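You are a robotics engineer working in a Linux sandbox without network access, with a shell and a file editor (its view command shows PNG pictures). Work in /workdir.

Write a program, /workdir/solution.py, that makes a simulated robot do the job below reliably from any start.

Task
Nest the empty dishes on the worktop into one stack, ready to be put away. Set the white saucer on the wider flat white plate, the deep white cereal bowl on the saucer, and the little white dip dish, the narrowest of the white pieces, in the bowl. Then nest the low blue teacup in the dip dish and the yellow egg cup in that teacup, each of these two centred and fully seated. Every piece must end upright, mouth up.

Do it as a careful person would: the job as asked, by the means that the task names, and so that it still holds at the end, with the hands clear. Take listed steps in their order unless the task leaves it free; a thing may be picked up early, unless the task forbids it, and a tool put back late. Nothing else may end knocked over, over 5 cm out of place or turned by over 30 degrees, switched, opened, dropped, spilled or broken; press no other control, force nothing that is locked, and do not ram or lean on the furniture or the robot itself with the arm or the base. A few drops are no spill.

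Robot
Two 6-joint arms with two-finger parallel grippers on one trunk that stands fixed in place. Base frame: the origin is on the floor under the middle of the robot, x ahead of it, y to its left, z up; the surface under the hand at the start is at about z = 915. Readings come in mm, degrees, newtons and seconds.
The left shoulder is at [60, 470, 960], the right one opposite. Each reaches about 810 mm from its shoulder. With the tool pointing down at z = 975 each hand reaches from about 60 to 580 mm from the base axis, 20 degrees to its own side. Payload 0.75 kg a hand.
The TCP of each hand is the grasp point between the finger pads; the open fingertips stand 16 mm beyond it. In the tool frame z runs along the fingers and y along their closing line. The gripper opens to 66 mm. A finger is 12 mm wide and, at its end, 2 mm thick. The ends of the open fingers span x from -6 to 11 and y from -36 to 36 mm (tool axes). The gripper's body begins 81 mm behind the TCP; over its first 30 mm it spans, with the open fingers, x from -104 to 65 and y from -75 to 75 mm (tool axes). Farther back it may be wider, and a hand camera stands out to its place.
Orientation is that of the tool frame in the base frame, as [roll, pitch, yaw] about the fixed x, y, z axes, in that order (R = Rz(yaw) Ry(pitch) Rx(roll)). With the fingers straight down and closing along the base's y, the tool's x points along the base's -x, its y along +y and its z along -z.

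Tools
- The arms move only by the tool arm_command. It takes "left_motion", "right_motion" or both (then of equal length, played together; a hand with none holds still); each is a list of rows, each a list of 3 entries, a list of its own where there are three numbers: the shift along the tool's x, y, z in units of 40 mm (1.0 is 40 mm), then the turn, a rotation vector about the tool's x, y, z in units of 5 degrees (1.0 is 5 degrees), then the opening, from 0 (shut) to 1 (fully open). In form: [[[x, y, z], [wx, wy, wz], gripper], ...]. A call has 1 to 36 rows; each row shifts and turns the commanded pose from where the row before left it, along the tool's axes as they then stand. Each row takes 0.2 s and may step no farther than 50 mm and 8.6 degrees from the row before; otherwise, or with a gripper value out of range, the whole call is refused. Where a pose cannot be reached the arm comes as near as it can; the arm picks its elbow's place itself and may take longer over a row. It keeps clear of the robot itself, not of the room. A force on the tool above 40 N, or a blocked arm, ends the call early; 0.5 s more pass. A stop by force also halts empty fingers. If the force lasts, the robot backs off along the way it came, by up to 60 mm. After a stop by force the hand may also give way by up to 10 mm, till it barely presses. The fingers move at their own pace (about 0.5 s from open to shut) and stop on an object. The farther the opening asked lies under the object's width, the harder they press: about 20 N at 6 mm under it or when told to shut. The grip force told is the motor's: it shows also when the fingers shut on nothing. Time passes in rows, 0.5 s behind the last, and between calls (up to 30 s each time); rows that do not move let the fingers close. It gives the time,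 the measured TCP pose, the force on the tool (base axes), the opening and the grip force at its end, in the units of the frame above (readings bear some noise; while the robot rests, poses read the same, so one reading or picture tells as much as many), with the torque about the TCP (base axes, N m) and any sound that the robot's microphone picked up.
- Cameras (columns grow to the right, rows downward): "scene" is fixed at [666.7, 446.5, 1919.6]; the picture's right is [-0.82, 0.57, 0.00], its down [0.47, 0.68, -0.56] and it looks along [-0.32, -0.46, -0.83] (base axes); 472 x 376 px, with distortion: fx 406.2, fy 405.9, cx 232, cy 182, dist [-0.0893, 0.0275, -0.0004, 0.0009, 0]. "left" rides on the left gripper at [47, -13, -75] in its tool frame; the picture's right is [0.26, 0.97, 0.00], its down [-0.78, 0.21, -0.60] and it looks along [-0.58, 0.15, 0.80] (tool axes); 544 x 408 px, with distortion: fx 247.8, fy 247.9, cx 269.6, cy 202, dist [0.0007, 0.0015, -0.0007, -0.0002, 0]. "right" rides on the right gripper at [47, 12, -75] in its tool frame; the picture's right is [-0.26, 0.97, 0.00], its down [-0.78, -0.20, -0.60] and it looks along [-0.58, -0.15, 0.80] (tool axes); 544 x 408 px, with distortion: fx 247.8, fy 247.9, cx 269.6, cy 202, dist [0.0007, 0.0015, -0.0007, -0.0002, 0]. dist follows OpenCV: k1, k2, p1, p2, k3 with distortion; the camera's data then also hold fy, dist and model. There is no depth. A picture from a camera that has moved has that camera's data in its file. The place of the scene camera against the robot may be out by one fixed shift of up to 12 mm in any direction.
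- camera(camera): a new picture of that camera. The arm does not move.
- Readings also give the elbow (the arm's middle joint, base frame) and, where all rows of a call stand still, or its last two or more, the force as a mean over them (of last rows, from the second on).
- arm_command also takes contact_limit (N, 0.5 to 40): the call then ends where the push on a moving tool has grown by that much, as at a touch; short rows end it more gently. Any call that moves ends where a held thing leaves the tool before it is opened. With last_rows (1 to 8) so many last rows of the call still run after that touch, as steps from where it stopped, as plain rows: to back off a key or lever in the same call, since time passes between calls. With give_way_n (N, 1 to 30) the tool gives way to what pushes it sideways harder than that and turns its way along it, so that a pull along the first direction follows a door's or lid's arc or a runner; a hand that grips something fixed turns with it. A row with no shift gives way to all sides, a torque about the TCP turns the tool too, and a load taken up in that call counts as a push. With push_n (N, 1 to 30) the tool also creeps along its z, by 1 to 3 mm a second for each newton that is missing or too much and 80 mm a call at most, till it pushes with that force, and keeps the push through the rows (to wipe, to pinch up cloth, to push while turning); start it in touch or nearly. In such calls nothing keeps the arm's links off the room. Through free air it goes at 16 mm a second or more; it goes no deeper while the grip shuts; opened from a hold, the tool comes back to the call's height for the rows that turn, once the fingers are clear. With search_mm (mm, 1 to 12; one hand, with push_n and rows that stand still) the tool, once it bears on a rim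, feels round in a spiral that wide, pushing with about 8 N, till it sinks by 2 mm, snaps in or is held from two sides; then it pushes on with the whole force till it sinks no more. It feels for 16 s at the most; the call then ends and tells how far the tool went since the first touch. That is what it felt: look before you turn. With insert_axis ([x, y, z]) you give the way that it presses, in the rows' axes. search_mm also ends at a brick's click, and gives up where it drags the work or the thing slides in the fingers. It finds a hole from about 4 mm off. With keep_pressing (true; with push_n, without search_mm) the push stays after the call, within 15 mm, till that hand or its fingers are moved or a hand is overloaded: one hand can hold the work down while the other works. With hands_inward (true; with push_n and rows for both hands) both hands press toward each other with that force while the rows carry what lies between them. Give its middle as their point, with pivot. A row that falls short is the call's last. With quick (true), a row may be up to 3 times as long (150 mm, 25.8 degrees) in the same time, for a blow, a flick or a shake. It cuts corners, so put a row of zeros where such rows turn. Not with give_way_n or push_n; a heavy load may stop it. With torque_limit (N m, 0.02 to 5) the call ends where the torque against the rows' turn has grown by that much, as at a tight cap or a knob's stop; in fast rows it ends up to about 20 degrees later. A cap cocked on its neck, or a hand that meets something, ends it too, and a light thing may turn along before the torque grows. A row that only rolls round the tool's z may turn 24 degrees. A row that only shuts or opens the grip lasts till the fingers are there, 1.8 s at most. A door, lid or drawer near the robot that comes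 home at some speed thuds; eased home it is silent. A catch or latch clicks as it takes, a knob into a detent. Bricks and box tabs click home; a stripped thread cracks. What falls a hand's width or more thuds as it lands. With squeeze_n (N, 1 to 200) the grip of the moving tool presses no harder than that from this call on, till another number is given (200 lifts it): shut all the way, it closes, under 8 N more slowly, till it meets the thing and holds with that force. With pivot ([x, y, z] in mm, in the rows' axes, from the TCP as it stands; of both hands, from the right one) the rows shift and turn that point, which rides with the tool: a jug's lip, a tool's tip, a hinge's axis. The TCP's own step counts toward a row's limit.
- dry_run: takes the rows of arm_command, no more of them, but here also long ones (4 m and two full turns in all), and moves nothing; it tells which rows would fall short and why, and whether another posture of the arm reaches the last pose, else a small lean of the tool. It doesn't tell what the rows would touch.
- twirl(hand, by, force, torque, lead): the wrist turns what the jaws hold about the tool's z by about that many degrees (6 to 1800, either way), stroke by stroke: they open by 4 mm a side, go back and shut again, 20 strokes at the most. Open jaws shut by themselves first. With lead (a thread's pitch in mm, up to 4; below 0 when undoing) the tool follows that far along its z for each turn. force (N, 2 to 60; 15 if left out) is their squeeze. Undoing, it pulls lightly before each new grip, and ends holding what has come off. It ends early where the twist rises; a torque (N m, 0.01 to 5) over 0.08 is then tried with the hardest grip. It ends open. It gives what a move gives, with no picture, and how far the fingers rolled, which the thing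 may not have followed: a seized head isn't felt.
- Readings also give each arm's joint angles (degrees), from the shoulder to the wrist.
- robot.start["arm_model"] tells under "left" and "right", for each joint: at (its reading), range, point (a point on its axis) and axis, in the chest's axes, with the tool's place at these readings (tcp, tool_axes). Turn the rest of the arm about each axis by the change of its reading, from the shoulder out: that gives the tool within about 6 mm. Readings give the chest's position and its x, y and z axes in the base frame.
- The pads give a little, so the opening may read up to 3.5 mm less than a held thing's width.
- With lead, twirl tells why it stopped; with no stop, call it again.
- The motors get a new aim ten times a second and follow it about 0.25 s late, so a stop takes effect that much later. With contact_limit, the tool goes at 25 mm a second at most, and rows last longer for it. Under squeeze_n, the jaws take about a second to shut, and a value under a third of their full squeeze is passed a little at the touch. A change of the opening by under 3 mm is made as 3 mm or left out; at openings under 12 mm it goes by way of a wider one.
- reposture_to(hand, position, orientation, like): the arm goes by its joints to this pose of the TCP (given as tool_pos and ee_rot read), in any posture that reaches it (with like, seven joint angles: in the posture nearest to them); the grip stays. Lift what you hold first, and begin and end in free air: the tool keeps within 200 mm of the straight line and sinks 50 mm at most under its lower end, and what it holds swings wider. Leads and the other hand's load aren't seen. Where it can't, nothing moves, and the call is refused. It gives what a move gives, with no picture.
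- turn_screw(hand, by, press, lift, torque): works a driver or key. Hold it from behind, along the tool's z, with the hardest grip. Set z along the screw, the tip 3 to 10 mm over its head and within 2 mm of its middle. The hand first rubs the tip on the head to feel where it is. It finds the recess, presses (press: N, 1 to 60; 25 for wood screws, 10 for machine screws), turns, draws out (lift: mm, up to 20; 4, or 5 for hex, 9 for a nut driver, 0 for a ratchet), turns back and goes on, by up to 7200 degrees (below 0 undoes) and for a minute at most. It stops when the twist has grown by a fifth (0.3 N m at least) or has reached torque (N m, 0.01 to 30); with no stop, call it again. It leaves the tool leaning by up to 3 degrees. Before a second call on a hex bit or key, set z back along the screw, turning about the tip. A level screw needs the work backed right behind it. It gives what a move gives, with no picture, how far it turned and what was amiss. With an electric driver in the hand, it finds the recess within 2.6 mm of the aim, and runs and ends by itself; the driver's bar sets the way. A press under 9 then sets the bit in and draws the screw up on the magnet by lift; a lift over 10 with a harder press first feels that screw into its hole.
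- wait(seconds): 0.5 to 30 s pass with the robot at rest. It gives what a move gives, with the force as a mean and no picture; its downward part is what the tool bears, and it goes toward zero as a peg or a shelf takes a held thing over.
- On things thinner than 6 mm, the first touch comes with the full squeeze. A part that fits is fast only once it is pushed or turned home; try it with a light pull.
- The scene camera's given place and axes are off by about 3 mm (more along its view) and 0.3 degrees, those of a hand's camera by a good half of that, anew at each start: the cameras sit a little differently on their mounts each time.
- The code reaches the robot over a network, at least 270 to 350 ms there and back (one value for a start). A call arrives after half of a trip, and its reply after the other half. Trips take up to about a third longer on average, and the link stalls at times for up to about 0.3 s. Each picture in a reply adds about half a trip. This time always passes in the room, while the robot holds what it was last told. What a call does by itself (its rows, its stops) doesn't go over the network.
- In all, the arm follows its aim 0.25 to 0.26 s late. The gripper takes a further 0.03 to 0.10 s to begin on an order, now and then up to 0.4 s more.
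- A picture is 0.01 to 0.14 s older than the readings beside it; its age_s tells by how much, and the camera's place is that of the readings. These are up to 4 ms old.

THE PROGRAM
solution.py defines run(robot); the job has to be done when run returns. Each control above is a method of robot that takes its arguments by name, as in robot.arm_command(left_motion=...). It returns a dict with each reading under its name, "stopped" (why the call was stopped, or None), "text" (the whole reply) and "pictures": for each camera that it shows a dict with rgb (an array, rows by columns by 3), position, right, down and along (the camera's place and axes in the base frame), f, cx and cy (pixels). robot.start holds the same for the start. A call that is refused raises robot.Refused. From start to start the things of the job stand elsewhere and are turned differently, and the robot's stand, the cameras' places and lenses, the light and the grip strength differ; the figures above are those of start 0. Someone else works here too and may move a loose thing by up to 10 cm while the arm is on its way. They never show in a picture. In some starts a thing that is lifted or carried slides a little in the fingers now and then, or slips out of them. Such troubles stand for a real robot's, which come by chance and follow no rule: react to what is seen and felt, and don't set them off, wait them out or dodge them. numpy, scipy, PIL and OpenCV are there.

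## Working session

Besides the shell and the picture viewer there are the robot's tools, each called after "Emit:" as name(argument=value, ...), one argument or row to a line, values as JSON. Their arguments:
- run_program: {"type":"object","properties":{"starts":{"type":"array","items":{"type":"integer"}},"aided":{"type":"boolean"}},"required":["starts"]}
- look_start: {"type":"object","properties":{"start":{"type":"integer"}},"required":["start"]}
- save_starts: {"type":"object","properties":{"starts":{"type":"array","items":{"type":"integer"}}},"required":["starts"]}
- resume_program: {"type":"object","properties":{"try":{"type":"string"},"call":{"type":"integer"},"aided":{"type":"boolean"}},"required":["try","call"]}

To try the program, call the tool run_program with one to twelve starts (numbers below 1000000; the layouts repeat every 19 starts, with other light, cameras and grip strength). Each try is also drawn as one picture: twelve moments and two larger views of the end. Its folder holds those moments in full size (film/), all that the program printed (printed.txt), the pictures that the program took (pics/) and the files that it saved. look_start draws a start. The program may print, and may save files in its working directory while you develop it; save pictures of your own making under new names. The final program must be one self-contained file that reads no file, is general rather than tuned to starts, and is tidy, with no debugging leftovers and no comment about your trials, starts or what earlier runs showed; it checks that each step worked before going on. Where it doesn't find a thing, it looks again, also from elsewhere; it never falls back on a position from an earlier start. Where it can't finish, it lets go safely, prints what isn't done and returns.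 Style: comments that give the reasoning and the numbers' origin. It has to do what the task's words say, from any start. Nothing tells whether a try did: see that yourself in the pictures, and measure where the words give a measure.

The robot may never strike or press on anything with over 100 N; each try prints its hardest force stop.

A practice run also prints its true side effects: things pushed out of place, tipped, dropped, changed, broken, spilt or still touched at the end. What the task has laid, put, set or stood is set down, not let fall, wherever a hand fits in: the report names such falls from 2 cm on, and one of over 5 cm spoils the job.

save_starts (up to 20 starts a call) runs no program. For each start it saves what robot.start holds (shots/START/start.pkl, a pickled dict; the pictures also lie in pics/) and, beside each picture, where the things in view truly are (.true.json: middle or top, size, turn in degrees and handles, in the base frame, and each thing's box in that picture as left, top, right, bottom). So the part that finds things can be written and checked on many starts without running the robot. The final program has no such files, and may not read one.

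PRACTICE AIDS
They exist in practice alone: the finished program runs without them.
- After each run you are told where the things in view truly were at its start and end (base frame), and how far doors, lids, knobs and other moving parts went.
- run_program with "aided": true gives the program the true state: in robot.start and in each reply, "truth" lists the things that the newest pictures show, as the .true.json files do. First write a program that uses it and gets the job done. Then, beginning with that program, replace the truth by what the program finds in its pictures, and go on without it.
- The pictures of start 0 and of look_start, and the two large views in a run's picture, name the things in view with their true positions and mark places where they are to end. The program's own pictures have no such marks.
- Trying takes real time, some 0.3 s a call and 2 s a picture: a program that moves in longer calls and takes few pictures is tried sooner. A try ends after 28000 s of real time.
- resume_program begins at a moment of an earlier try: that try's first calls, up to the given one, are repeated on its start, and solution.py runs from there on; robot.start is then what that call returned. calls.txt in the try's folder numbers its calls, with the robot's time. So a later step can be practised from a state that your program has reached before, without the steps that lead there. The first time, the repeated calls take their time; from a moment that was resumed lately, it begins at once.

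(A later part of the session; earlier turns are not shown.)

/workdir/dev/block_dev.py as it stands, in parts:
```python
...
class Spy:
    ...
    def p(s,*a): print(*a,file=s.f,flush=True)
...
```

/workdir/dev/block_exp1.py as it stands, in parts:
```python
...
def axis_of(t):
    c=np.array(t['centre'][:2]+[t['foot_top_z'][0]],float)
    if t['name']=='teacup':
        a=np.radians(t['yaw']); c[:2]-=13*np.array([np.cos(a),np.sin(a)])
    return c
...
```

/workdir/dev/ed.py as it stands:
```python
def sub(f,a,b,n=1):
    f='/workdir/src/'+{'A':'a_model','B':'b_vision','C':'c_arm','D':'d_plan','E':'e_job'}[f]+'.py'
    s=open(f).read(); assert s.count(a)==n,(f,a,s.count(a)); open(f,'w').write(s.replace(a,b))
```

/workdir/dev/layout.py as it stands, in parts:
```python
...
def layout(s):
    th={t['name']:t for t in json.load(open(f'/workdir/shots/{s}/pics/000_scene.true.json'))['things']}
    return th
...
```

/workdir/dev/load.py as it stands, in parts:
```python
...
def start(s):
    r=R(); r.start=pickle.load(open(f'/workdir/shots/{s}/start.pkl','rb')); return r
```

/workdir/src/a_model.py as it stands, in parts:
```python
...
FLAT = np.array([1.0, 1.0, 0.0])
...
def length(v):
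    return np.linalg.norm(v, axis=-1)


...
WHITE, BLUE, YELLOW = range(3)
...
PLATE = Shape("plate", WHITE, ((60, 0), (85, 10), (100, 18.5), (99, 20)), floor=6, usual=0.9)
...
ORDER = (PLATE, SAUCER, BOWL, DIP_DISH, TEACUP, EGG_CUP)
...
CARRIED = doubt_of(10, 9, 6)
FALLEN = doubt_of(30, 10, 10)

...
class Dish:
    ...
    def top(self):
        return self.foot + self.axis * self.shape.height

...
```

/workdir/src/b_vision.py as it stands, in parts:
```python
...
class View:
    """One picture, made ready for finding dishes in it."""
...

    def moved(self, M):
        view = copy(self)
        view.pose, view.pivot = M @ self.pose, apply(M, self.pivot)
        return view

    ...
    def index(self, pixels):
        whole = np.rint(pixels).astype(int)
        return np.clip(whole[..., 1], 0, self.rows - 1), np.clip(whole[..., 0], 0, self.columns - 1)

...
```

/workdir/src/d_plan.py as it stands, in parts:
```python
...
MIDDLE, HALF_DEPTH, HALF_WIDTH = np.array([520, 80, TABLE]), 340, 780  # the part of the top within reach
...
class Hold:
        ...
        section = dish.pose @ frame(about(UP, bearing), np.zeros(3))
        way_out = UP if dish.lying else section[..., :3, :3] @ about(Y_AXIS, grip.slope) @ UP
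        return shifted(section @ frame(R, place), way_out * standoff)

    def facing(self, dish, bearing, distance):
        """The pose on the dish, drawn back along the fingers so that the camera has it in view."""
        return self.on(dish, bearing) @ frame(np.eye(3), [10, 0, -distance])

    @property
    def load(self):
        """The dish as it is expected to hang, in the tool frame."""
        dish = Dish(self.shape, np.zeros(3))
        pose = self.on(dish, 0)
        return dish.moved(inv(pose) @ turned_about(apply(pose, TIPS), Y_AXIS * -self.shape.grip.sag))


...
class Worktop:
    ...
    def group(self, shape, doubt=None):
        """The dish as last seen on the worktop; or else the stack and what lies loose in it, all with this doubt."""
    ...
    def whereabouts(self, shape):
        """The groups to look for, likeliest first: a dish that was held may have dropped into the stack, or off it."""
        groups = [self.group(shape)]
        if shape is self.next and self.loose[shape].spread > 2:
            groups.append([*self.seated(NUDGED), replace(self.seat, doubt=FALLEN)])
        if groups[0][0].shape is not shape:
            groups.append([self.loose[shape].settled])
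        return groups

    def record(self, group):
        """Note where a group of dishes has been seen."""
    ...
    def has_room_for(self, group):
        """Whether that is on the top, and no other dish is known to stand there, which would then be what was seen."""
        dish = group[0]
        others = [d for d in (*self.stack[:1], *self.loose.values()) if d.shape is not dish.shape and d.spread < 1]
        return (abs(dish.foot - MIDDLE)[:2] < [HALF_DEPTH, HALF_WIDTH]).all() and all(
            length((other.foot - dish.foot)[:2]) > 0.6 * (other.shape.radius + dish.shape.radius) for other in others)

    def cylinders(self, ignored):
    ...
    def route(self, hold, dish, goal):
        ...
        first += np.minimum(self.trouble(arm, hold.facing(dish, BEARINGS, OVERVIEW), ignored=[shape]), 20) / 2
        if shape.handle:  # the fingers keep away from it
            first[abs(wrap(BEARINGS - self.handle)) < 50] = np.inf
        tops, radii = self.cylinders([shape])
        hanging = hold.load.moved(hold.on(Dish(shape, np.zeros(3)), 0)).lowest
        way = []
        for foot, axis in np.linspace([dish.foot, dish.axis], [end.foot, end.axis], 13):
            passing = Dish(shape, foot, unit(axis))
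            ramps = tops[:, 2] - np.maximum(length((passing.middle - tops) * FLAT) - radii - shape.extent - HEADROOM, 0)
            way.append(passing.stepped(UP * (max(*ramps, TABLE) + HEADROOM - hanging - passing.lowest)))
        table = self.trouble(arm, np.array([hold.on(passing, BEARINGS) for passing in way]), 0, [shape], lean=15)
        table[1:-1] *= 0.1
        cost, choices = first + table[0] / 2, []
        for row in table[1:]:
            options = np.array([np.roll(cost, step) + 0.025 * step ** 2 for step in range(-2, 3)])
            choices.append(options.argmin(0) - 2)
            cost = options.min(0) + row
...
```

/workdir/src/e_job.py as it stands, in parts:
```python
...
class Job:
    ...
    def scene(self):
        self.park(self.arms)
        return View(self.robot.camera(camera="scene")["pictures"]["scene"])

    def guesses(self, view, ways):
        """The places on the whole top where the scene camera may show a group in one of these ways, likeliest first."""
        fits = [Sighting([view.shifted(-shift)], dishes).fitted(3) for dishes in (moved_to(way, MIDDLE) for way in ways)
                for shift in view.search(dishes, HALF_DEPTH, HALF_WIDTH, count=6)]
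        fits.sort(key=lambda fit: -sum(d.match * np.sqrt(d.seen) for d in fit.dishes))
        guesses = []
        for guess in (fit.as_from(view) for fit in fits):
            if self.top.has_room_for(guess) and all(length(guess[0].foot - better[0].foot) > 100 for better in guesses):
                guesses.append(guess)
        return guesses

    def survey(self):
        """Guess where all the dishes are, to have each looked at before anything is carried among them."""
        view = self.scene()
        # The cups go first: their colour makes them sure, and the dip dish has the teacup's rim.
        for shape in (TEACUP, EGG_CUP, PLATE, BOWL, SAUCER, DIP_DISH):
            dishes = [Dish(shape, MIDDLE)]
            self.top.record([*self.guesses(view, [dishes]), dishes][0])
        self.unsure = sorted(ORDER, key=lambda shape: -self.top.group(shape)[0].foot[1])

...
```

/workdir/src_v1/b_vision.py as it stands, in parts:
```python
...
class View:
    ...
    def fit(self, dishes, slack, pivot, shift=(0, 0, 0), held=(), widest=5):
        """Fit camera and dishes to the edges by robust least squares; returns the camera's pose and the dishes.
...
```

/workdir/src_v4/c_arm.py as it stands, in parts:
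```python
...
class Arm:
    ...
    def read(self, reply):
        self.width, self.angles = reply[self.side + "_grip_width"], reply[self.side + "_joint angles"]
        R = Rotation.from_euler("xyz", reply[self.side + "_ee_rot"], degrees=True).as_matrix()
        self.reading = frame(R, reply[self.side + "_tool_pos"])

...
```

View /workdir/dev/v.png

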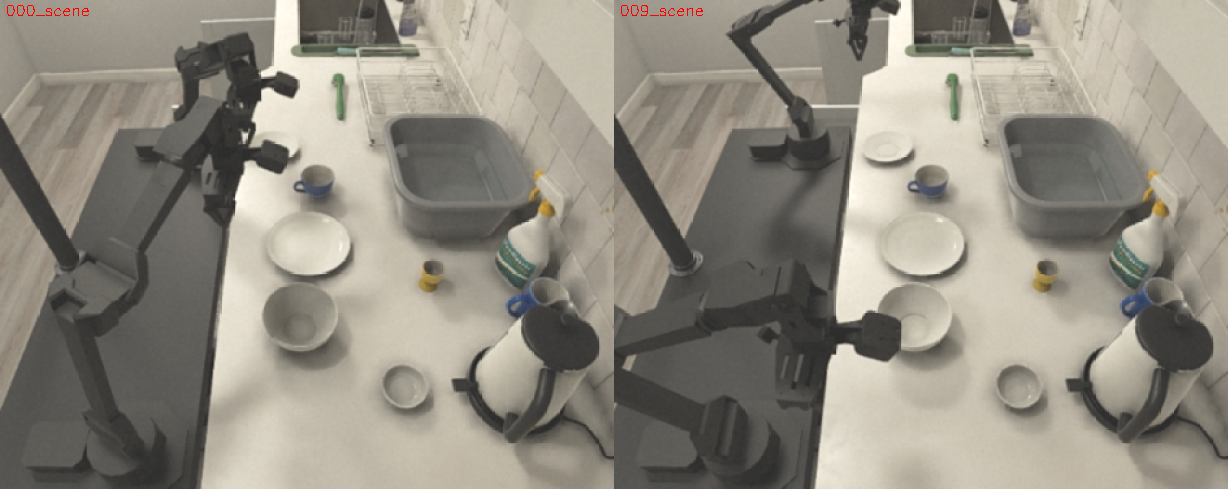

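```bash
cd /workdir/dev; python3 - <<'E'
from ed import sub
s=open('/workdir/src/e_job.py').read()
a=s.index('        view = self.scene()\n        # The cups go first'); b=s.index('        self.unsure = sorted(ORDER')
s=s[:a]+'''        view, chosen = self.scene(), {}
        guesses = [dish for shape in ORDER for dish, in self.guesses(view, [[Dish(shape, MIDDLE)]])]
        # The cups go first: their colour makes them sure, and the dip dish has the teacup's rim.
        for dish in sorted(guesses, key=lambda d: (d.shape.colour != WHITE, d.evidence), reverse=True):
            if not dish.overlaps(chosen.values(), 0.9):
                chosen.setdefault(dish.shape, dish)
        for shape in ORDER:
            self.top.record([replace(chosen.get(shape, Dish(shape, MIDDLE)), doubt=ROUGH)])
'''+s[b:]
s=s.replace("sum(d.match * np.sqrt(d.seen) for d in fit.dishes)","sum(d.evidence for d in fit.dishes)").replace('FALLEN','ROUGH')
open('/workdir/src/e_job.py','w').write(s)
sub('A','FALLEN =','ROUGH =')
sub('D','FALLEN','ROUGH')
sub('A','''    @property
    def lowest(self):''','''    @property
    def evidence(self):
        return self.match * np.sqrt(self.seen)

    @property
    def lowest(self):''')
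sub('A','''    def moved(self, M):
        return replace(self, foot''','''    def overlaps(self, others, share):
        """Whether another dish stands nearer than this share of the distance at which the two would touch."""
        return any(length((other.foot - self.foot) * FLAT) < share * (other.shape.radius + self.shape.radius)
                   for other in others if other.shape is not self.shape)

    def moved(self, M):
        return replace(self, foot''')
sub('D','''        dish = group[0]
        others = [d for d in (*self.stack[:1], *self.loose.values()) if d.shape is not dish.shape and d.spread < 1]
        return (abs(dish.foot - MIDDLE)[:2] < [HALF_DEPTH, HALF_WIDTH]).all() and all(
            length((other.foot - dish.foot)[:2]) > 0.6 * (other.shape.radius + dish.shape.radius) for other in others)
''','''        known = [d for d in (*self.stack[:1], *self.loose.values()) if d.spread < 1]
        return (abs(group[0].foot - MIDDLE)[:2] < [HALF_DEPTH, HALF_WIDTH]).all() and not group[0].overlaps(known, 0.6)
''')
sub('D',"if shape is self.next and self.loose[shape].spread > 2:","if shape is self.next and any(hold.shape is shape for hold in self.failed):")
sub('D',"ramps = tops[:, 2] - np.maximum(length(","ramps = tops[:, 2] - 2 * np.maximum(length(")
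E
sed -i 's/FALLEN/ROUGH/' block_resume.py tzoom.py
cat > tsurvey.py <<'E'
from replay import *
import glob,json,os,re
from multiprocessing import Pool
def one(d):
    f=sorted(glob.glob(d+'/pics/*scene.png'))
    if len(f)<2: return ''
    no=int(d.split('start')[1]); p=json.load(open(f[1][:-4]+'.json')); p['rgb']=cv2.imread(f[1])[:,:,::-1]
    job=Job(start(no%19)); job.scene=lambda:View(p); job.survey(); th=layout(no%19); s=''
    for sh,n in zip(ORDER,N):
        g=job.top.group(sh)[0]; e=length((g.foot-axis_of(th[n]))[:2]); m=(job.top.stack[0] if sh is PLATE else job.top.loose[sh])
        if e>40 or m.match<.7: s+=f' {sh.name} e{e:.0f} m{m.match:.2f}/{m.seen:.1f}'
    return s and d[-12:]+s
if __name__=='__main__':
    D=[d for p in ('015','016','017','020') for d in sorted(glob.glob(f'/workdir/runs/{p}_*'))]
    with Pool(2) as p: print(len(D),*filter(None,p.map(one,D)),sep='\n')
E
export OMP_NUM_THREADS=1 OPENBLAS_NUM_THREADS=1; python3 tsurvey.py; cd ..; for r in 77 79 80 81 82 84 85 88 92 93; do echo "== $r"; grep -E "^##|^STACK" runs/020_start$r/trace.txt | tail -n 2 | head -1 | sed -E 's/ +/ /g; s/\. / /g; s/\.\]/]/g'; done; python3 dev/tpush.py 020 | tail -30
```

```text
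39
/016_start38 egg cup e17 m0.68/1.0
/016_start39 egg cup e9 m0.59/1.0
/016_start56 dip dish e495 m0.94/1.0
/017_start69 egg cup e15 m0.44/0.8
/017_start72 egg cup e566 m0.43/1.0
/017_start75 teacup e932 m0.39/1.0
/020_start77 egg cup e13 m0.55/1.0
== 77
STACK 0.31 0.39 0.57 0.49 0.38 | [321 39 925]t0 [326 40 931]t0 [325 45 961]t0 [323 46 950]t0 [325.7 50.1 977 ]t4 [326 50 983]t4
== 79
STACK 0.21 0.21 0.53 0.20 0.45 | [471 13 925]t0 [473 12 931]t0 [473 14 961]t0 [469 18 950]t0 [474.6 16.1 977 ]t4 [474 16 983]t4
== 80
STACK 0.37 0.02 0.63 0.07 0.25 | [447 34 925]t0 [447 39 931]t0 [447 39 961]t0 [452 38 950]t0 [448.6 35.7 977 ]t4 [449 35 983]t4
== 81
STACK 0.24 0.28 0.53 0.23 0.23 | [304 105 925]t0 [307 107 931]t0 [304 108 961]t0 [307 104 950]t0 [301.6 104.8 976 ]t4 [302 105 983]t4
== 82
STACK 0.23 0.18 0.64 0.90 0.23 | [384 1 925]t0 [381 1 931]t0 [381 0 961]t0 [385 -3 950]t0 [382.5 1.6 976 ]t4 [383 1 983]t4
== 84
STACK 0.07 0.44 0.53 0.23 0.29 | [479 -78 925]t0 [479 -78 931]t0 [480 -83 961]t0 [480 -78 950]t0 [481.7 -74.3 977 ]t4 [482 -74 983]t4
== 85
STACK 0.25 0.12 0.48 0.37 0.32 | [ 480 -180 925]t0 [ 480 -177 931]t0 [ 481 -177 961]t0 [ 481 -180 950]t0 [ 485.8 -181.5 977 ]t4 [ 486 -181 983]t4
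== 88
STACK 0.12 0.27 0.51 0.18 0.21 | [ 528 -128 925]t0 [ 529 -128 931]t0 [ 529 -131 961]t0 [ 529 -127 950]t0 [ 524.2 -126.5 977 ]t4 [ 524 -127 983]t4
== 92
STACK 0.14 0.28 0.23 0.12 0.22 | [379 29 925]t0 [382 29 931]t0 [383 31 961]t0 [383 34 950]t0 [383 29 977]t4 [383 29 983]t4
== 93
STACK 0.41 0.36 0.54 0.33 0.14 | [437 121 925]t0 [433 125 931]t0 [436 123 961]t0 [433 120 950]t0 [432.8 116.1 977 ]t5 [433 116 983]t5
start77
    132 watch -> 139 exam ('dip dish', 'right pitch -24 side -1 bearings 270 300') bowl[ 1. -4.]
    169 watch -> 176 exam ('teacup', 'left pitch -24 side 1 bearings 130 100') bowl[-3.  7.] dish[-2.  6.]
start78
start79
    236 watch -> 243 exam ('egg cup', 'right pitch -36 side -1 bearings 320 320') dish[-5.  0.] teacup[-4.  0.]
start80
    47 watch -> 55 exam ('saucer', 'left pitch 0 side 1 bearings 140 100') plate[-2. 11.]
start81
start82
    64 watch -> 73 exam ('saucer', 'left pitch 0 side -1 bearings 190 160') plate[-23.   9.]
    235 watch -> 242 exam ('egg cup', 'right pitch -36 side -1 bearings 320 320') dish[ 4. -5.] teacup[ 4. -5.]
start84
start85
    260 watch -> 268 exam ('egg cup', 'right pitch -24 side 1 bearings 120 120') dish[-3.  2.]
start88
start91
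    50 watch -> 59 exam ('saucer', 'left pitch 0 side 1 bearings 120 100') plate[0. 8.]
start92
start93
    51 watch -> 60 exam ('saucer', 'left pitch 0 side -1 bearings 200 170') plate[-26.   7.]
    257 watch -> 265 exam ('egg cup', 'left pitch -24 side 1 bearings 40 40') teacup[-2.  3.]
```

```bash
cd /workdir; ls; wc -l src/*; cat dev/build.sh; cat src/a_model.py
```

```text
__pycache__
dev
pics
runs
shots
solution.py
src
src_v1
src_v2
src_v3
src_v4
start0
  265 src/a_model.py
  349 src/b_vision.py
  226 src/c_arm.py
  371 src/d_plan.py
  365 src/e_job.py
 1576 total
#!/bin/bash
# build.sh [devblock...]
cd /workdir
cat src/a_model.py src/b_vision.py src/c_arm.py src/d_plan.py src/e_job.py "$@" > solution.py
python3 -m py_compile solution.py && wc -l solution.py
"""Nest the dishes on the worktop into one stack.

Every dish is a body of revolution of known size, so its outline in a picture gives its place and
tilt against that camera.  The scene camera gives first guesses.  The picking hand's own camera
guides the pinch, because the hands truly lie some millimetres and degrees off their readings.
The other hand then watches the stack and the carried dish together, so that the dish is centred
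and levelled by what is seen, however it has come to sit in the grip.  Each dish that has been let
go is measured from two sides, and is taken up again if it does not sit.

Units are mm and degrees; poses are 4 x 4 matrices in the base frame, postures six joint angles.
"""
from collections import Counter
from contextlib import suppress
from copy import copy
from dataclasses import dataclass, field, replace
from functools import cached_property
from itertools import islice, product

import cv2
import numpy as np
from numpy.linalg import inv
from scipy.linalg import block_diag
from scipy.ndimage import gaussian_filter1d
from scipy.spatial.transform import Rotation

TABLE = 915.0  # the worktop's height, as given; each close look corrects the hand against it
X_AXIS, Y_AXIS, UP = np.eye(3)
FLAT = np.array([1.0, 1.0, 0.0])


class Setback(Exception):
    """A step has not worked; the job makes things safe and tries it again."""


class Lost(Exception):
    """The job cannot go on."""


# ---------------------------------------------------------------- geometry

def length(v):
    return np.linalg.norm(v, axis=-1)


def unit(v):
    return v / (length(v)[..., None] + 1e-12)


def turn(vectors):
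    """Rotation matrices of rotation vectors."""
    return Rotation.from_rotvec(np.radians(vectors).reshape(-1, 3)).as_matrix().reshape(*np.shape(vectors), 3)


def about(axis, angles):
    return turn(np.multiply.outer(angles, axis))


def turn_vector(M):
    return np.degrees(Rotation.from_matrix(M[:3, :3]).as_rotvec())


def swing(a, b):
    """Rotation vector that takes direction a to direction b by the shortest way."""
    normal = np.cross(a, b)
    return unit(normal) * np.degrees(np.arctan2(length(normal), a @ b))


def wrap(angle):
    return (angle + 180) % 360 - 180


def heading(v):
    return np.degrees(np.arctan2(v[..., 1], v[..., 0]))


def frame(R, p):
    M = np.zeros(np.broadcast_shapes(np.shape(R)[:-2], np.shape(p)[:-1]) + (4, 4))
    M[..., :3, :3], M[..., :3, 3], M[..., 3, 3] = R, p, 1
    return M


def apply(M, points):
    return points @ M[:3, :3].T + M[:3, 3]


def shifted(M, v):
    return frame(M[..., :3, :3], M[..., :3, 3] + v)


def turned_about(point, vector):
    R = turn(vector)
    return frame(R, point - R @ point)


def circle(radius, z, count=96):
    a = np.linspace(0, 2 * np.pi, count, endpoint=False)
    return np.c_[radius * np.cos(a), radius * np.sin(a), np.full(count, z)]


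def grid(half_x, half_y, step, heights=(0,)):
    xs, ys = (np.arange(-int(h / step), int(h / step) + 1) * step for h in (half_x, half_y))
    return np.stack(np.meshgrid(xs, ys, heights), -1).reshape(-1, 3).astype(float)


def doubt_of(across, height, tilt):
    """A doubt is the covariance of a shift in x, y, z and a tilt about x and y, for a dish its own x and y."""
    return np.diag([across, across, height, tilt, tilt]) ** 2.0


# ---------------------------------------------------------------- the dishes

WHITE, BLUE, YELLOW = range(3)


@dataclass(frozen=True)
class Grip:
    """How a dish is held."""
    tips: tuple      # (radius, height) of the point between the fingertips, in the dish's cross-section
    lean: float      # of the fingers, outward from the vertical
    slope: float     # of their way in and out, likewise
    pitch: tuple     # most turn about the closing line: within the stack, and on the bare worktop
    approach: float  # opening on the way in
    release: float   # opening that frees the dish within the stack
    least: float     # a narrower grip has lost the dish
    sag: float = 0   # by which the dish hangs where the fingers cannot lie along its wall


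@dataclass(frozen=True, eq=False)
class Shape:
    """A dish's measures, read off side views against its overall size."""
    name: str
    colour: int
    wall: tuple        # outer (radius, height) points of the convex part, up to the rim
    floor: float       # height at which the next dish stands in it
    usual: float       # share of its edges that a good picture bears out; a wrong place gets half that
    lip: float = 0     # the rim's thickness, where its inner edge shows
    ring: tuple = ()   # (radius, height) of one more circle that shows: floor ring or foot
    handle: float = 0  # how far a handle reaches from the axis
    leeway: float = 0  # how far off the middle of the dish under it it may stand
    tipped: float = 0  # its tilt when it lies on its side; the flat dishes and the bowl right themselves
    grip: Grip = None

    @property
    def radius(self):
        return max(r for r, _ in self.wall)

    @property
    def height(self):
        return self.wall[-1][1]

    @property
    def extent(self):
        return max(self.radius, self.handle)


# All but the egg cup are wider than the jaws' 66 mm, so their wall is pinched.  The fingers are
# wedges: their backs slope by 23 degrees, and that decides what room they need in the stack.
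PLATE = Shape("plate", WHITE, ((60, 0), (85, 10), (100, 18.5), (99, 20)), floor=6, usual=0.9)
# The saucer's wall rises at only 28 degrees.  The fingers come 40 degrees over the worktop, so that
# the lower one fits between saucer and plate; the saucer hangs, and the plate levels it again.
SAUCER = Shape("saucer", WHITE, ((34, 0), (45, 4), (62, 11.5), (75, 18.5), (74, 20)), floor=6, usual=0.85,
               ring=(30.3, 5.7), leeway=14, grip=Grip((56, 15.5), 50, 64, (0, 0), 24, 15, 0.4, sag=20))
BOWL = Shape("bowl", WHITE, ((34, 0), (38, 8), (53, 20), (65, 35), (71.4, 51), (74.8, 66.5), (74, 68)), floor=8,
             usual=0.72, lip=3.5, ring=(32.5, 10), leeway=11, grip=Grip((69, 46), 17, 14, (36, 48), 34, 32, 1))
# The bowl leaves no room for leaning fingers, so the dip dish hangs from steep ones.
DIP_DISH = Shape("dip dish", WHITE, ((24, 0), (33, 8), (40, 18), (42.5, 28.7), (41.5, 30)), floor=8, usual=0.8,
                 lip=3, leeway=11, grip=Grip((38.5, 17), 5, 3, (24, 48), 28, 16, 0.6, sag=10))
TEACUP = Shape("teacup", BLUE, ((22, 0), (24, 5), (32, 18), (38.7, 29), (41, 40), (43, 61), (42, 62)), floor=7,
               usual=0.66, lip=2.5, handle=69, leeway=13, tipped=58, grip=Grip((40.3, 45), 8, 5, (36, 48), 30, 24, 1))
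# The egg cup is held across its bowl, near the rim, which comes to stand 7 mm over the teacup's.
EGG_CUP = Shape("egg cup", YELLOW, ((11, 27), (18, 31), (22.5, 37), (24, 45), (25, 61), (24, 62)), floor=32,
                usual=0.75, lip=2.5, ring=(21, 1.5), leeway=7, tipped=86, grip=Grip((0, 46), 0, 0, (36, 68), 66, 56, 35))
ORDER = (PLATE, SAUCER, BOWL, DIP_DISH, TEACUP, EGG_CUP)

# How far a dish may be from where it is thought to be, against those that it is seen with.
ON_TABLE = doubt_of(0.1, 0.1, 0.1)
IN_STACK = doubt_of(1, 0.4, 0.5)
NUDGED = doubt_of(3, 0.6, 1)
ASKEW = doubt_of(5, 4, 6)
CARRIED = doubt_of(10, 9, 6)
ROUGH = doubt_of(30, 10, 10)


@dataclass(frozen=True, eq=False)
class Dish:
    shape: Shape
    foot: np.ndarray
    axis: np.ndarray = field(default_factory=lambda: UP)
    doubt: np.ndarray = field(default_factory=lambda: ON_TABLE)  # of the rim's middle
    match: float = 0  # share of the visible edges that the last pictures bore out, against the usual
    seen: float = 0   # share of its edges that were visible in them

    @cached_property
    def pose(self):
        """Tilted from upright by the shortest way, so that bearings on the rim keep their meaning."""
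        return frame(about(about(UP, heading(self.axis)) @ Y_AXIS, self.tilt), self.foot)

    @property
    def top(self):
        return self.foot + self.axis * self.shape.height

    @property
    def middle(self):
        return (self.foot + self.top) / 2

    @property
    def tilt(self):
        return np.degrees(np.arctan2(length(self.axis[:2]), self.axis[2]))

    @property
    def lying(self):
        return self.shape.tipped > 0 and self.tilt > 45

    @property
    def spread(self):
        return np.sqrt(self.doubt.diagonal()[:2].max())

    @property
    def plain(self):
        """Whether enough of it showed for its place to be trusted."""
        return self.seen > 0.35 and self.match > 0.7

    @property
    def evidence(self):
        return self.match * np.sqrt(self.seen)

    @property
    def lowest(self):
        """Height of the lowest point, which for a tilted dish is under its foot's middle."""
        rings = self.shape.wall + ((self.shape.ring,) if self.shape.ring else ())
        sine = length(self.axis[:2])
        return self.foot[2] + min(min(z * self.axis[2] - r * sine for r, z in rings), 0)

    @property
    def settled(self):
        """The dish at rest on the bare worktop, in the way that is nearest to this one."""
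        return self.at_rest(heading(self.axis) if self.lying else None)

    def at_rest(self, bearing):
        """The dish on the bare worktop under its middle: on its side with the mouth at a bearing, or else upright."""
        axis = UP if bearing is None else about(UP, bearing) @ about(Y_AXIS, self.shape.tipped) @ UP
        dish = Dish(self.shape, self.middle - axis * self.shape.height / 2, axis)
        veering = np.r_[0, 0, 0, 8 * dish.pose[2, :2]]  # one that lies may point some degrees to either side
        return replace(dish.stepped(UP * (TABLE - dish.lowest)), doubt=ON_TABLE + np.outer(veering, veering))

    def overlaps(self, others, share):
        """Whether another dish stands nearer than this share of the distance at which the two would touch."""
        return any(length((other.foot - self.foot) * FLAT) < share * (other.shape.radius + self.shape.radius)
                   for other in others if other.shape is not self.shape)

    def moved(self, M):
        return replace(self, foot=apply(M, self.foot), axis=M[:3, :3] @ self.axis)

    def stepped(self, shift, tilt=(0, 0)):
        axis = self.pose[:3, :3] @ turn([*tilt, 0]) @ UP if any(tilt) else self.axis
        return replace(self, axis=axis, foot=self.top + shift - axis * self.shape.height)

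    def skin(self):
        """Points of the outer surface as spheres of no size, for clearance tests."""
        shape = self.shape
        rings = [(shape.wall[0][0], 0), *shape.wall[1:], (shape.extent, shape.height * (0.4 if shape.handle else 1))]
        points = apply(self.pose, np.vstack([circle(r, z, 12) for r, z in rings]))
        return np.c_[points, np.zeros(len(points))]
```

```bash
cd /workdir; cat src/b_vision.py
```

```text
# ---------------------------------------------------------------- seeing

BINS = 16  # edge directions told apart in the coarse search


class View:
    """One picture, made ready for finding dishes in it."""

    def __init__(self, picture, scale=1.0):
        self.picture, self.scale, self.focal = picture, scale, picture["f"] * scale
        axes = np.array([picture["right"], picture["down"], picture["along"]]).T
        self.pose = frame(axes, picture["position"])
        self.pivot, self.doubt = self.eye, doubt_of(30, 6, 0.2)  # of the camera's pose against what it sees
        rgb = cv2.resize(picture["rgb"].astype(np.float32), None, fx=scale, fy=scale, interpolation=cv2.INTER_AREA)
        grey = rgb.mean(2)
        self.rows, self.columns = grey.shape
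        # The pale worktop fills much of each picture: it sets exposure and white balance.
        level = np.percentile(grey, 80)
        white = np.median(rgb[(grey > 0.8 * min(level, 240)) & (grey < 250)], axis=0)
        rgb *= white.mean() / white
        blue = (rgb[..., 2] - rgb[..., :2].mean(2)) / level
        # Each channel is scaled so that a slope of 1 per pixel is an edge just over the grain.
        self.channels = [(c / grain).astype(np.float32) for c, grain in
                         ((grey / level, 0.008), (np.maximum(blue, 0), 0.02), (np.maximum(-blue, 0), 0.03))]
        # The robot is dark and colourless; nothing is known of what lies behind it.
        dark = (cv2.GaussianBlur(grey, (0, 0), 1.2) < 0.45 * level) & (abs(cv2.GaussianBlur(blue, (0, 0), 1.5)) < 0.05)
        dark = cv2.morphologyEx(dark.astype(np.uint8), cv2.MORPH_OPEN, np.ones((5, 5), np.uint8))
        self.blind = cv2.dilate(dark, np.ones((7, 7), np.uint8)).astype(bool)
        self.blind[:3] = self.blind[-3:] = self.blind[:, :3] = self.blind[:, -3:] = True
        self.maps = {}

    @property
    def eye(self):
        return self.pose[:3, 3]

    def moved(self, M):
        view = copy(self)
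        view.pose, view.pivot = M @ self.pose, apply(M, self.pivot)
        return view

    def shifted(self, v):
        return self.moved(shifted(np.eye(4), v))

    def project(self, points):
        local = (points - self.eye) @ self.pose[:3, :3]
        depth = np.maximum(local[..., 2], 1.0)
        x, y = local[..., 0] / depth, local[..., 1] / depth
        k1, k2, p1, p2, k3 = self.picture["dist"]
        r2 = np.minimum(x * x + y * y, 2.5)  # the polynomial holds only as far as the corners
        k = 1 + r2 * (k1 + r2 * (k2 + r2 * k3))
        u = self.picture["f"] * (x * k + 2 * p1 * x * y + p2 * (r2 + 2 * x * x)) + self.picture["cx"]
        v = self.picture["fy"] * (y * k + p1 * (r2 + 2 * y * y) + 2 * p2 * x * y) + self.picture["cy"]
        return np.clip((np.stack([u, v], -1) + 0.5) * self.scale - 0.5, -3000, 3000)

    def index(self, pixels):
        whole = np.rint(pixels).astype(int)
        return np.clip(whole[..., 1], 0, self.rows - 1), np.clip(whole[..., 0], 0, self.columns - 1)

    def shows(self, point, border=0):
        u, v = self.project(point)
        return -border < u < self.columns + border and -border < v < self.rows + border

    def edge_maps(self, channel):
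        """For each direction, how far each pixel is more of a falling edge than its surroundings."""
        if channel not in self.maps:
            image = self.channels[channel]
            # Taking off the broad blur leaves sharp edges and drops soft shadows.
            gy, gx = np.gradient(cv2.GaussianBlur(image, (0, 0), 1) - cv2.GaussianBlur(image, (0, 0), 4))
            maps = []
            for c, s, _ in circle(1, 0, BINS).astype(np.float32):
                edge = np.tanh(np.maximum(-(gx * c + gy * s) - abs(gy * c - gx * s), 0))
                edge = cv2.GaussianBlur(edge, (0, 0), 1.2)
                maps.append((edge - cv2.blur(edge, (21, 21))) * ~self.blind)
            self.maps[channel] = np.array(maps)
        return self.maps[channel]

    def outline(self, dish):
        """The points of the dish that make its silhouette."""
        points = apply(dish.pose, np.vstack([circle(r, z) for r, z in dish.shape.wall]))
        rays = points - self.eye
        ahead = unit(rays.mean(0))
        across = unit(np.cross(ahead, self.pose[:3, 1]))
        flat = np.c_[rays @ across, rays @ np.cross(ahead, across)] / np.maximum(rays @ ahead, 1)[:, None]
        return points[cv2.convexHull(flat.astype(np.float32), returnPoints=False).ravel()]

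    def behind(self, points, dish):
        """Which points fall on the dish's silhouette, or within 3 pixels of it."""
        hull = self.project(self.outline(dish)).astype(np.float32)
        return np.array([cv2.pointPolygonTest(hull, p, True) > -3 for p in self.project(points).tolist()], bool)

    def under_rim(self, points, dish):
        """Which points in the dish are hidden by its near wall."""
        local, eye = apply(inv(dish.pose), points), apply(inv(dish.pose), self.eye)
        rise = dish.shape.height - local[:, 2]
        at_rim = local + (eye - local) * (rise / np.maximum(eye[2] - local[:, 2], 1e-3))[:, None]
        return (rise > 0) & (length(at_rim[:, :2]) > dish.shape.radius - 6)

    def trace(self, loop, spacing):
        """Points spaced evenly in the picture along a closed curve, and its outward normals there."""
        loop = np.vstack([loop, loop[:1]])
        pixels = self.project(loop)
        inside = np.clip(pixels, -60, [self.columns + 60, self.rows + 60])
        arc = np.r_[0, np.cumsum(length(np.diff(inside, axis=0)) + 1e-6)]
        marks = np.linspace(0, arc[-1], max(int(arc[-1] / spacing), 16), endpoint=False)
        before, points, after = (np.stack([np.interp((marks + d) % arc[-1], arc, c) for c in loop.T], 1)
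                                 for d in (-1.5, 0, 1.5))
        along = unit(self.project(after) - self.project(before))
        sense = np.sign(np.sum(pixels[:-1, 0] * pixels[1:, 1] - pixels[:-1, 1] * pixels[1:, 0]))
        return points, sense * np.c_[along[:, 1], -along[:, 0]]

    def edges(self, dish, company, spacing=3):
        """The edges that the dish should show: points, normals, weights and channels; then its weight if it stood alone.

        The two weights are for a channel that falls along the normal and for one that
        rises.  A lip catches more light than what lies on either side of it, as a rule.
        """
        shape, to_dish = dish.shape, inv(dish.pose)
        eye = apply(to_dish, self.eye)
        from_above = eye[2] > shape.height + 8
        parts = []

        def near(points):
            return unit(apply(to_dish, points)[:, :2]) @ eye[:2] > 0.6 * shape.radius

        def add(points, normals, keep, weights, channel):
            count = len(points[keep])
            parts.append((points[keep], normals[keep], np.tile(weights, (count, 1)), np.full(count, channel)))

        points, normals = self.trace(self.outline(dish), spacing)
        if shape.colour == WHITE:
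            add(points, normals, slice(None), (1, 0.6), WHITE)
        else:  # the cups are pale inside, and their far lip is too thin to show colour
            lip = (apply(to_dish, points)[:, 2] > shape.height - 1.5) & from_above
            add(points, normals, ~lip, (1, 0), shape.colour)
            # That lip is darker than the worktop, but lighter than the shaded inside of the stack.
            add(points, normals, lip, (0.6, 0.3) if len(company) > 1 else (0.3, 0.6), WHITE)
        if shape.lip and from_above:
            inner = apply(dish.pose, circle(shape.radius - shape.lip, shape.height - 0.5))
            points, normals = self.trace(inner, spacing)
            add(points, -normals, near(points), (1, 0), shape.colour)
            if shape.colour == WHITE:
                add(points, -normals, ~near(points), (0.6, 0), WHITE)
        if shape.ring:
            points, normals = self.trace(apply(dish.pose, circle(*shape.ring)), spacing)
            if shape.colour == WHITE:
                add(points, normals, ~self.under_rim(points, dish), (0.5, 0.3), WHITE)
            else:
                footward = normals @ (self.project(dish.foot) - self.project(dish.top)) > 0
                add(points, normals, footward & ~self.behind(points, dish), (1, 0), shape.colour)
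        points, normals, weights, channels = (np.concatenate(p) for p in zip(*parts))
        keep = np.ones(len(points), bool)
        for other in company:
            if other.shape is not shape and length((other.foot - dish.foot)[:2]) < other.shape.radius + shape.radius:
                keep &= ~(self.behind if other.foot[2] > dish.foot[2] else self.under_rim)(points, other)
        return points[keep], normals[keep], weights[keep], channels[keep], weights.max(1).sum()

    def scan(self, dishes, shifts, company):
        """Mean edge evidence for the dishes, moved together by each of these small shifts."""
        evidence, total = np.zeros(len(shifts)), 1e-9
        size = max(np.ptp(self.project(self.outline(d)), axis=0).max() for d in dishes)
        for dish in dishes:
            points, normals, weights, channels, _ = self.edges(dish, company, np.clip(size / 14, 3, 15))
            way = np.rint(np.arctan2(normals[:, 1], normals[:, 0]) / (2 * np.pi) * BINS).astype(int)
            rows, columns = self.index(self.project(points + shifts[:, None]))
            for channel in set(channels):
                m, maps = channels == channel, self.edge_maps(channel)
                falling, rising = (maps[(way[m] + k) % BINS, rows[:, m], columns[:, m]] for k in (0, BINS // 2))
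                evidence += np.maximum(falling * weights[m, 0], rising * weights[m, 1]).sum(1)
            total += weights.max(1).sum()
        return evidence / total

    def search(self, dishes, half_x, half_y, half_z=0, company=(), count=4):
        """The likeliest shifts of a group of dishes, best first."""
        middle = dishes[0].top
        distance = length(middle - self.eye)
        pixel = distance / self.focal
        # Where the height is in doubt too, the plane that is searched is tipped toward the camera.
        plane = turn(swing(UP, (self.eye - middle) * [half_z ** 2, half_z ** 2, half_x ** 2])).T
        # An outline keeps its form over a patch of about a tenth of its distance.
        step = 1.7 * pixel
        patch = grid(*[min(0.06 * distance, half_x)] * 2, step, (-half_z, 0, half_z) if half_z > 5 else (0,))
        pitch = np.ptp(patch[:, 0]) + step
        shifts, evidence, patch = [np.zeros((1, 3))], [np.zeros(1)], patch @ plane
        for cell in grid(half_x + 0.4 * pitch, half_y + 0.4 * pitch, pitch) @ plane:
            if self.shows(middle + cell, border=dishes[0].shape.radius / pixel):
                there = [d.stepped(cell) for d in dishes]
                shifts.append(cell + patch)
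                evidence.append(self.scan(there, patch, [*there, *(d for d in company if d not in dishes)]))
        shifts, evidence, best = np.vstack(shifts), np.concatenate(evidence), []
        for _ in range(count):
            best.append(shifts[evidence.argmax()])
            evidence[length(shifts - best[-1]) < 7 * pixel] = -1
        return best

    def measure(self, dish, company, reach):
        """Find the true edge within `reach` pixels of each expected one.

        Returns the points, the pixels by which each mm in x, y, z moves their edge, the offsets and
        the strengths; then the weight of the edges that are borne out, visible and expected.
        """
        points, normals, weights, channels, expected = self.edges(dish, company)
        pixels = self.project(points)
        free = ~self.blind[self.index(pixels)]
        points, normals, weights, channels, pixels = (a[free] for a in (points, normals, weights, channels, pixels))
        if not len(points):
            return points, points, np.zeros(0), np.zeros(0), (0, 0, expected)
        steps = np.arange(-int(2 * reach) - 12, int(2 * reach) + 13) / 2
        lines = pixels[:, None] + steps[:, None] * normals[:, None]
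        along = np.c_[-normals[:, 1], normals[:, 0]][:, None]
        profiles = np.zeros(lines.shape[:2])
        for channel, k in product(set(channels), range(-2, 3)):  # a mean along the edge quiets the grain
            m = channels == channel
            profiles[m] += cv2.remap(self.channels[channel], (lines + k * along)[m].astype(np.float32), None,
                                     cv2.INTER_LINEAR, borderMode=cv2.BORDER_REPLICATE) / 5
        sharp, broad = (gaussian_filter1d(profiles, s, axis=1, order=1) for s in (1.6, 8))
        fall = (2 * (broad - sharp) * ~self.blind[self.index(lines)])[:, 11:-11]
        left, size, right = abs(fall[:, :-2]), abs(fall[:, 1:-1]), abs(fall[:, 2:])
        steps = steps[12:-12]
        strength = ((size >= left) & (size > right)) * np.tanh(0.6 * size ** 2)
        strength *= np.where(fall[:, 1:-1] > 0, weights[:, :1], weights[:, 1:])
        best = np.arange(len(points)), (strength * np.exp(-(steps / reach) ** 2)).argmax(1)
        # The top of a parabola through the peak gives the fraction of a step.
        fraction = (right - left)[best] / np.maximum((2 * size - left - right)[best], 1e-9)
        offsets, strength = steps[best[1]] + 0.25 * np.clip(fraction, -1, 1), strength[best]
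        rates = ((self.project(points + 0.1 * np.eye(3)[:, None]) - pixels) * normals).sum(2).T / 0.1
        hits = strength * np.exp(-(offsets / 1.2) ** 2)
        # A cup has to show its colour, for its pale lip alone could be any white rim.
        borne_out = min(hits.sum(), 3 * hits[channels == dish.shape.colour].sum())
        return points, rates, offsets, strength, (borne_out, weights.max(1).sum(), expected)

    def bare(self, spots, radius, dishes):
        """Which spots of the worktop show no edge of anything within this radius, the known dishes aside."""
        sharp, broad = (cv2.GaussianBlur(self.channels[WHITE], (0, 0), s) for s in (1, 2))
        busy = (abs(sharp - broad) > 3).astype(np.uint8)
        for dish in dishes:
            hull = cv2.convexHull(self.project(dish.skin()[:, :3]).astype(np.int32))
            cv2.polylines(cv2.fillConvexPoly(busy, hull, 0), [hull], True, 0, thickness=16)
        patch = grid(radius, radius, 4)
        return (busy | self.blind)[self.index(self.project(spots[:, None] + patch[length(patch) < radius]))].mean(1) < 0.05

    def handle_bearing(self, cup):
        """Where the cup's handle points: the bearing whose loop is blue, or else hidden behind the cup."""
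        loop = np.array([[50, 0, 54], [58, 0, 54], [64, 0, 48], [65.5, 0, 40], [61, 0, 30], [52, 0, 23], [44, 0, 19]])
        bearings, scores = np.arange(0, 360, 5), []
        for bearing in bearings:
            points = apply(cup.pose, loop @ about(UP, bearing).T)
            at = self.index(self.project(points))
            blue = np.clip(self.channels[BLUE][at] / 4, 0, 1)
            scores.append(np.where(self.behind(points, cup) | self.blind[at], 0.4, blue).mean())
        return bearings[gaussian_filter1d(scores, 1.5, mode="wrap").argmax()]


@dataclass(frozen=True)
class Sighting:
    """Dishes that stand together, and the pictures that show them.

    The dishes are the datum: it is the cameras that are moved to fit, and each dish only within its doubt.
    """
    views: list
    dishes: list
    doubt: np.ndarray = None  # that the fit leaves of the last camera's pose

    @property
    def rating(self):
        """How well the pictures bear out the dishes; each counts by how much of it is in sight."""
        return sum(d.match * d.seen for d in self.dishes) / max(sum(d.seen for d in self.dishes), 0.4)

    def sure(self, least=0.7):
        """Whether the group is there, and above all its last dish."""
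        last = self.dishes[-1]
        return self.rating > least and last.match > least - 0.1 and last.seen > 0.15

    def shifted(self, v):
        return replace(self, views=[view.shifted(v) for view in self.views], dishes=[d.stepped(v) for d in self.dishes])

    def as_from(self, view):
        """The dishes, where they are if the last camera stands where it was thought to."""
        return self.shifted((view.eye - self.views[-1].eye) * FLAT).dishes

    def joined(self, earlier):
        """This sighting and an earlier one as one, starting with the last dish where their lines of sight cross."""
        *others, last = self.dishes
        points = np.array([last.top, earlier.dishes[-1].top])
        rays = unit(points - [self.views[-1].eye, earlier.views[-1].eye])
        across = np.eye(3) - 0.99 * rays[:, None] * rays[..., None]  # the rest settles lines that are all but parallel
        crossing = np.linalg.solve(across.sum(0), (across @ points[..., None]).sum(0)).ravel()
        return Sighting(earlier.views + self.views, [*others, last.stepped(crossing - last.top)]).fitted(4)

    def stepped(self, steps):
        views = [view.moved(shifted(turned_about(view.pivot, [*step[3:], 0]), step[:3]))
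                 for view, step in zip(self.views, steps)]
        return Sighting(views, [d.stepped(step[:3], step[3:]) for d, step in zip(self.dishes, steps[len(views):])])

    def fitted(self, widest=5):
        """Cameras and dishes, fitted to the edges by robust least squares within an ever narrower band."""
        def motion(points, rates, pivot, axes):
            return np.c_[rates, np.radians(np.cross(points - pivot, rates)) @ axes[:3, :2]]

        prior = inv(block_diag(*(thing.doubt for thing in self.views + self.dishes)))
        x = np.zeros(len(prior))
        for reach in (*np.geomspace(widest, 2, int(widest / 2) + 3), 2, 2):
            now, rows, tallies = self.stepped(x.reshape(-1, 5)), [], np.zeros((len(self.dishes), 3))
            for (v, view), (i, dish) in product(enumerate(now.views), enumerate(now.dishes)):
                points, rates, offsets, strength, tally = view.measure(dish, now.dishes, reach)
                J = np.zeros((len(points), len(x) // 5, 5))
                J[:, v] = -motion(points, rates, view.pivot, np.eye(3))
                J[:, len(now.views) + i] = motion(points, rates, dish.top, dish.pose)
                rows.append((J.reshape(-1, len(x)), offsets, strength))
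                tallies[i] += tally
            J, offsets, strength = (np.concatenate(r) for r in zip(*rows))
            step = np.zeros(len(x))
            for _ in range(4):
                # Neighbouring points err together, so each counts as less sure than it is.
                w = strength / (1 + ((offsets - J @ step) / (0.3 * reach)) ** 2) / (0.8 * reach) ** 2
                doubt = inv(J.T @ (J * w[:, None]) + prior)
                step = doubt @ (J.T @ (w * offsets) - prior @ x)
            x += step
        now, last = self.stepped(x.reshape(-1, 5)), slice(5 * len(self.views) - 5, 5 * len(self.views))
        dishes = [replace(d, match=borne_out / max(visible, 10) / d.shape.usual, seen=visible / max(expected, 1))
                  for d, (borne_out, visible, expected) in zip(now.dishes, tallies)]
        return Sighting(now.views, dishes, doubt[last, last])


def best_of(sightings):
    return max(sightings, key=lambda sighting: sighting.rating)


def ways_to_lie(dishes):
    """All the ways in which a group may be found: a cup by itself upright or lying any way, others as they are."""
    if not dishes[0].shape.tipped:
        return [dishes]
    return [[dishes[0].at_rest(bearing)] for bearing in (None, *range(0, 360, 20))]


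def locate(view, dishes, half):
    """Find a group of dishes within `half` mm of where it is thought to be, then each doubtful one in it."""
    firm = [d for d in dishes if d.spread < 6]
    shifts = view.search(firm, half, half, min(half / 2, 8) * (half < 60), dishes, 3 if half > 15 else 1)
    found = best_of(Sighting([view.shifted(-shift)], dishes).fitted() for shift in shifts)
    for i, dish in reversed(list(enumerate(dishes))):
        # A dish that others hide would only be drawn to their edges.
        if dish.spread > 2 and (dish is dishes[-1] or found.dishes[i].seen > 0.35):
            shifts = found.views[0].search([dish], *[4 * dish.spread] * 2, 0, found.dishes, 1 + int(dish.spread / 5))
            others = (replace(found, dishes=[*found.dishes[:i], dish.stepped(shift), *found.dishes[i + 1:]])
                      for shift in shifts if length(dish.top + shift - found.dishes[i].top) > 2)
            found = best_of([found, *(other.fitted(4) for other in others)])
    return found
```

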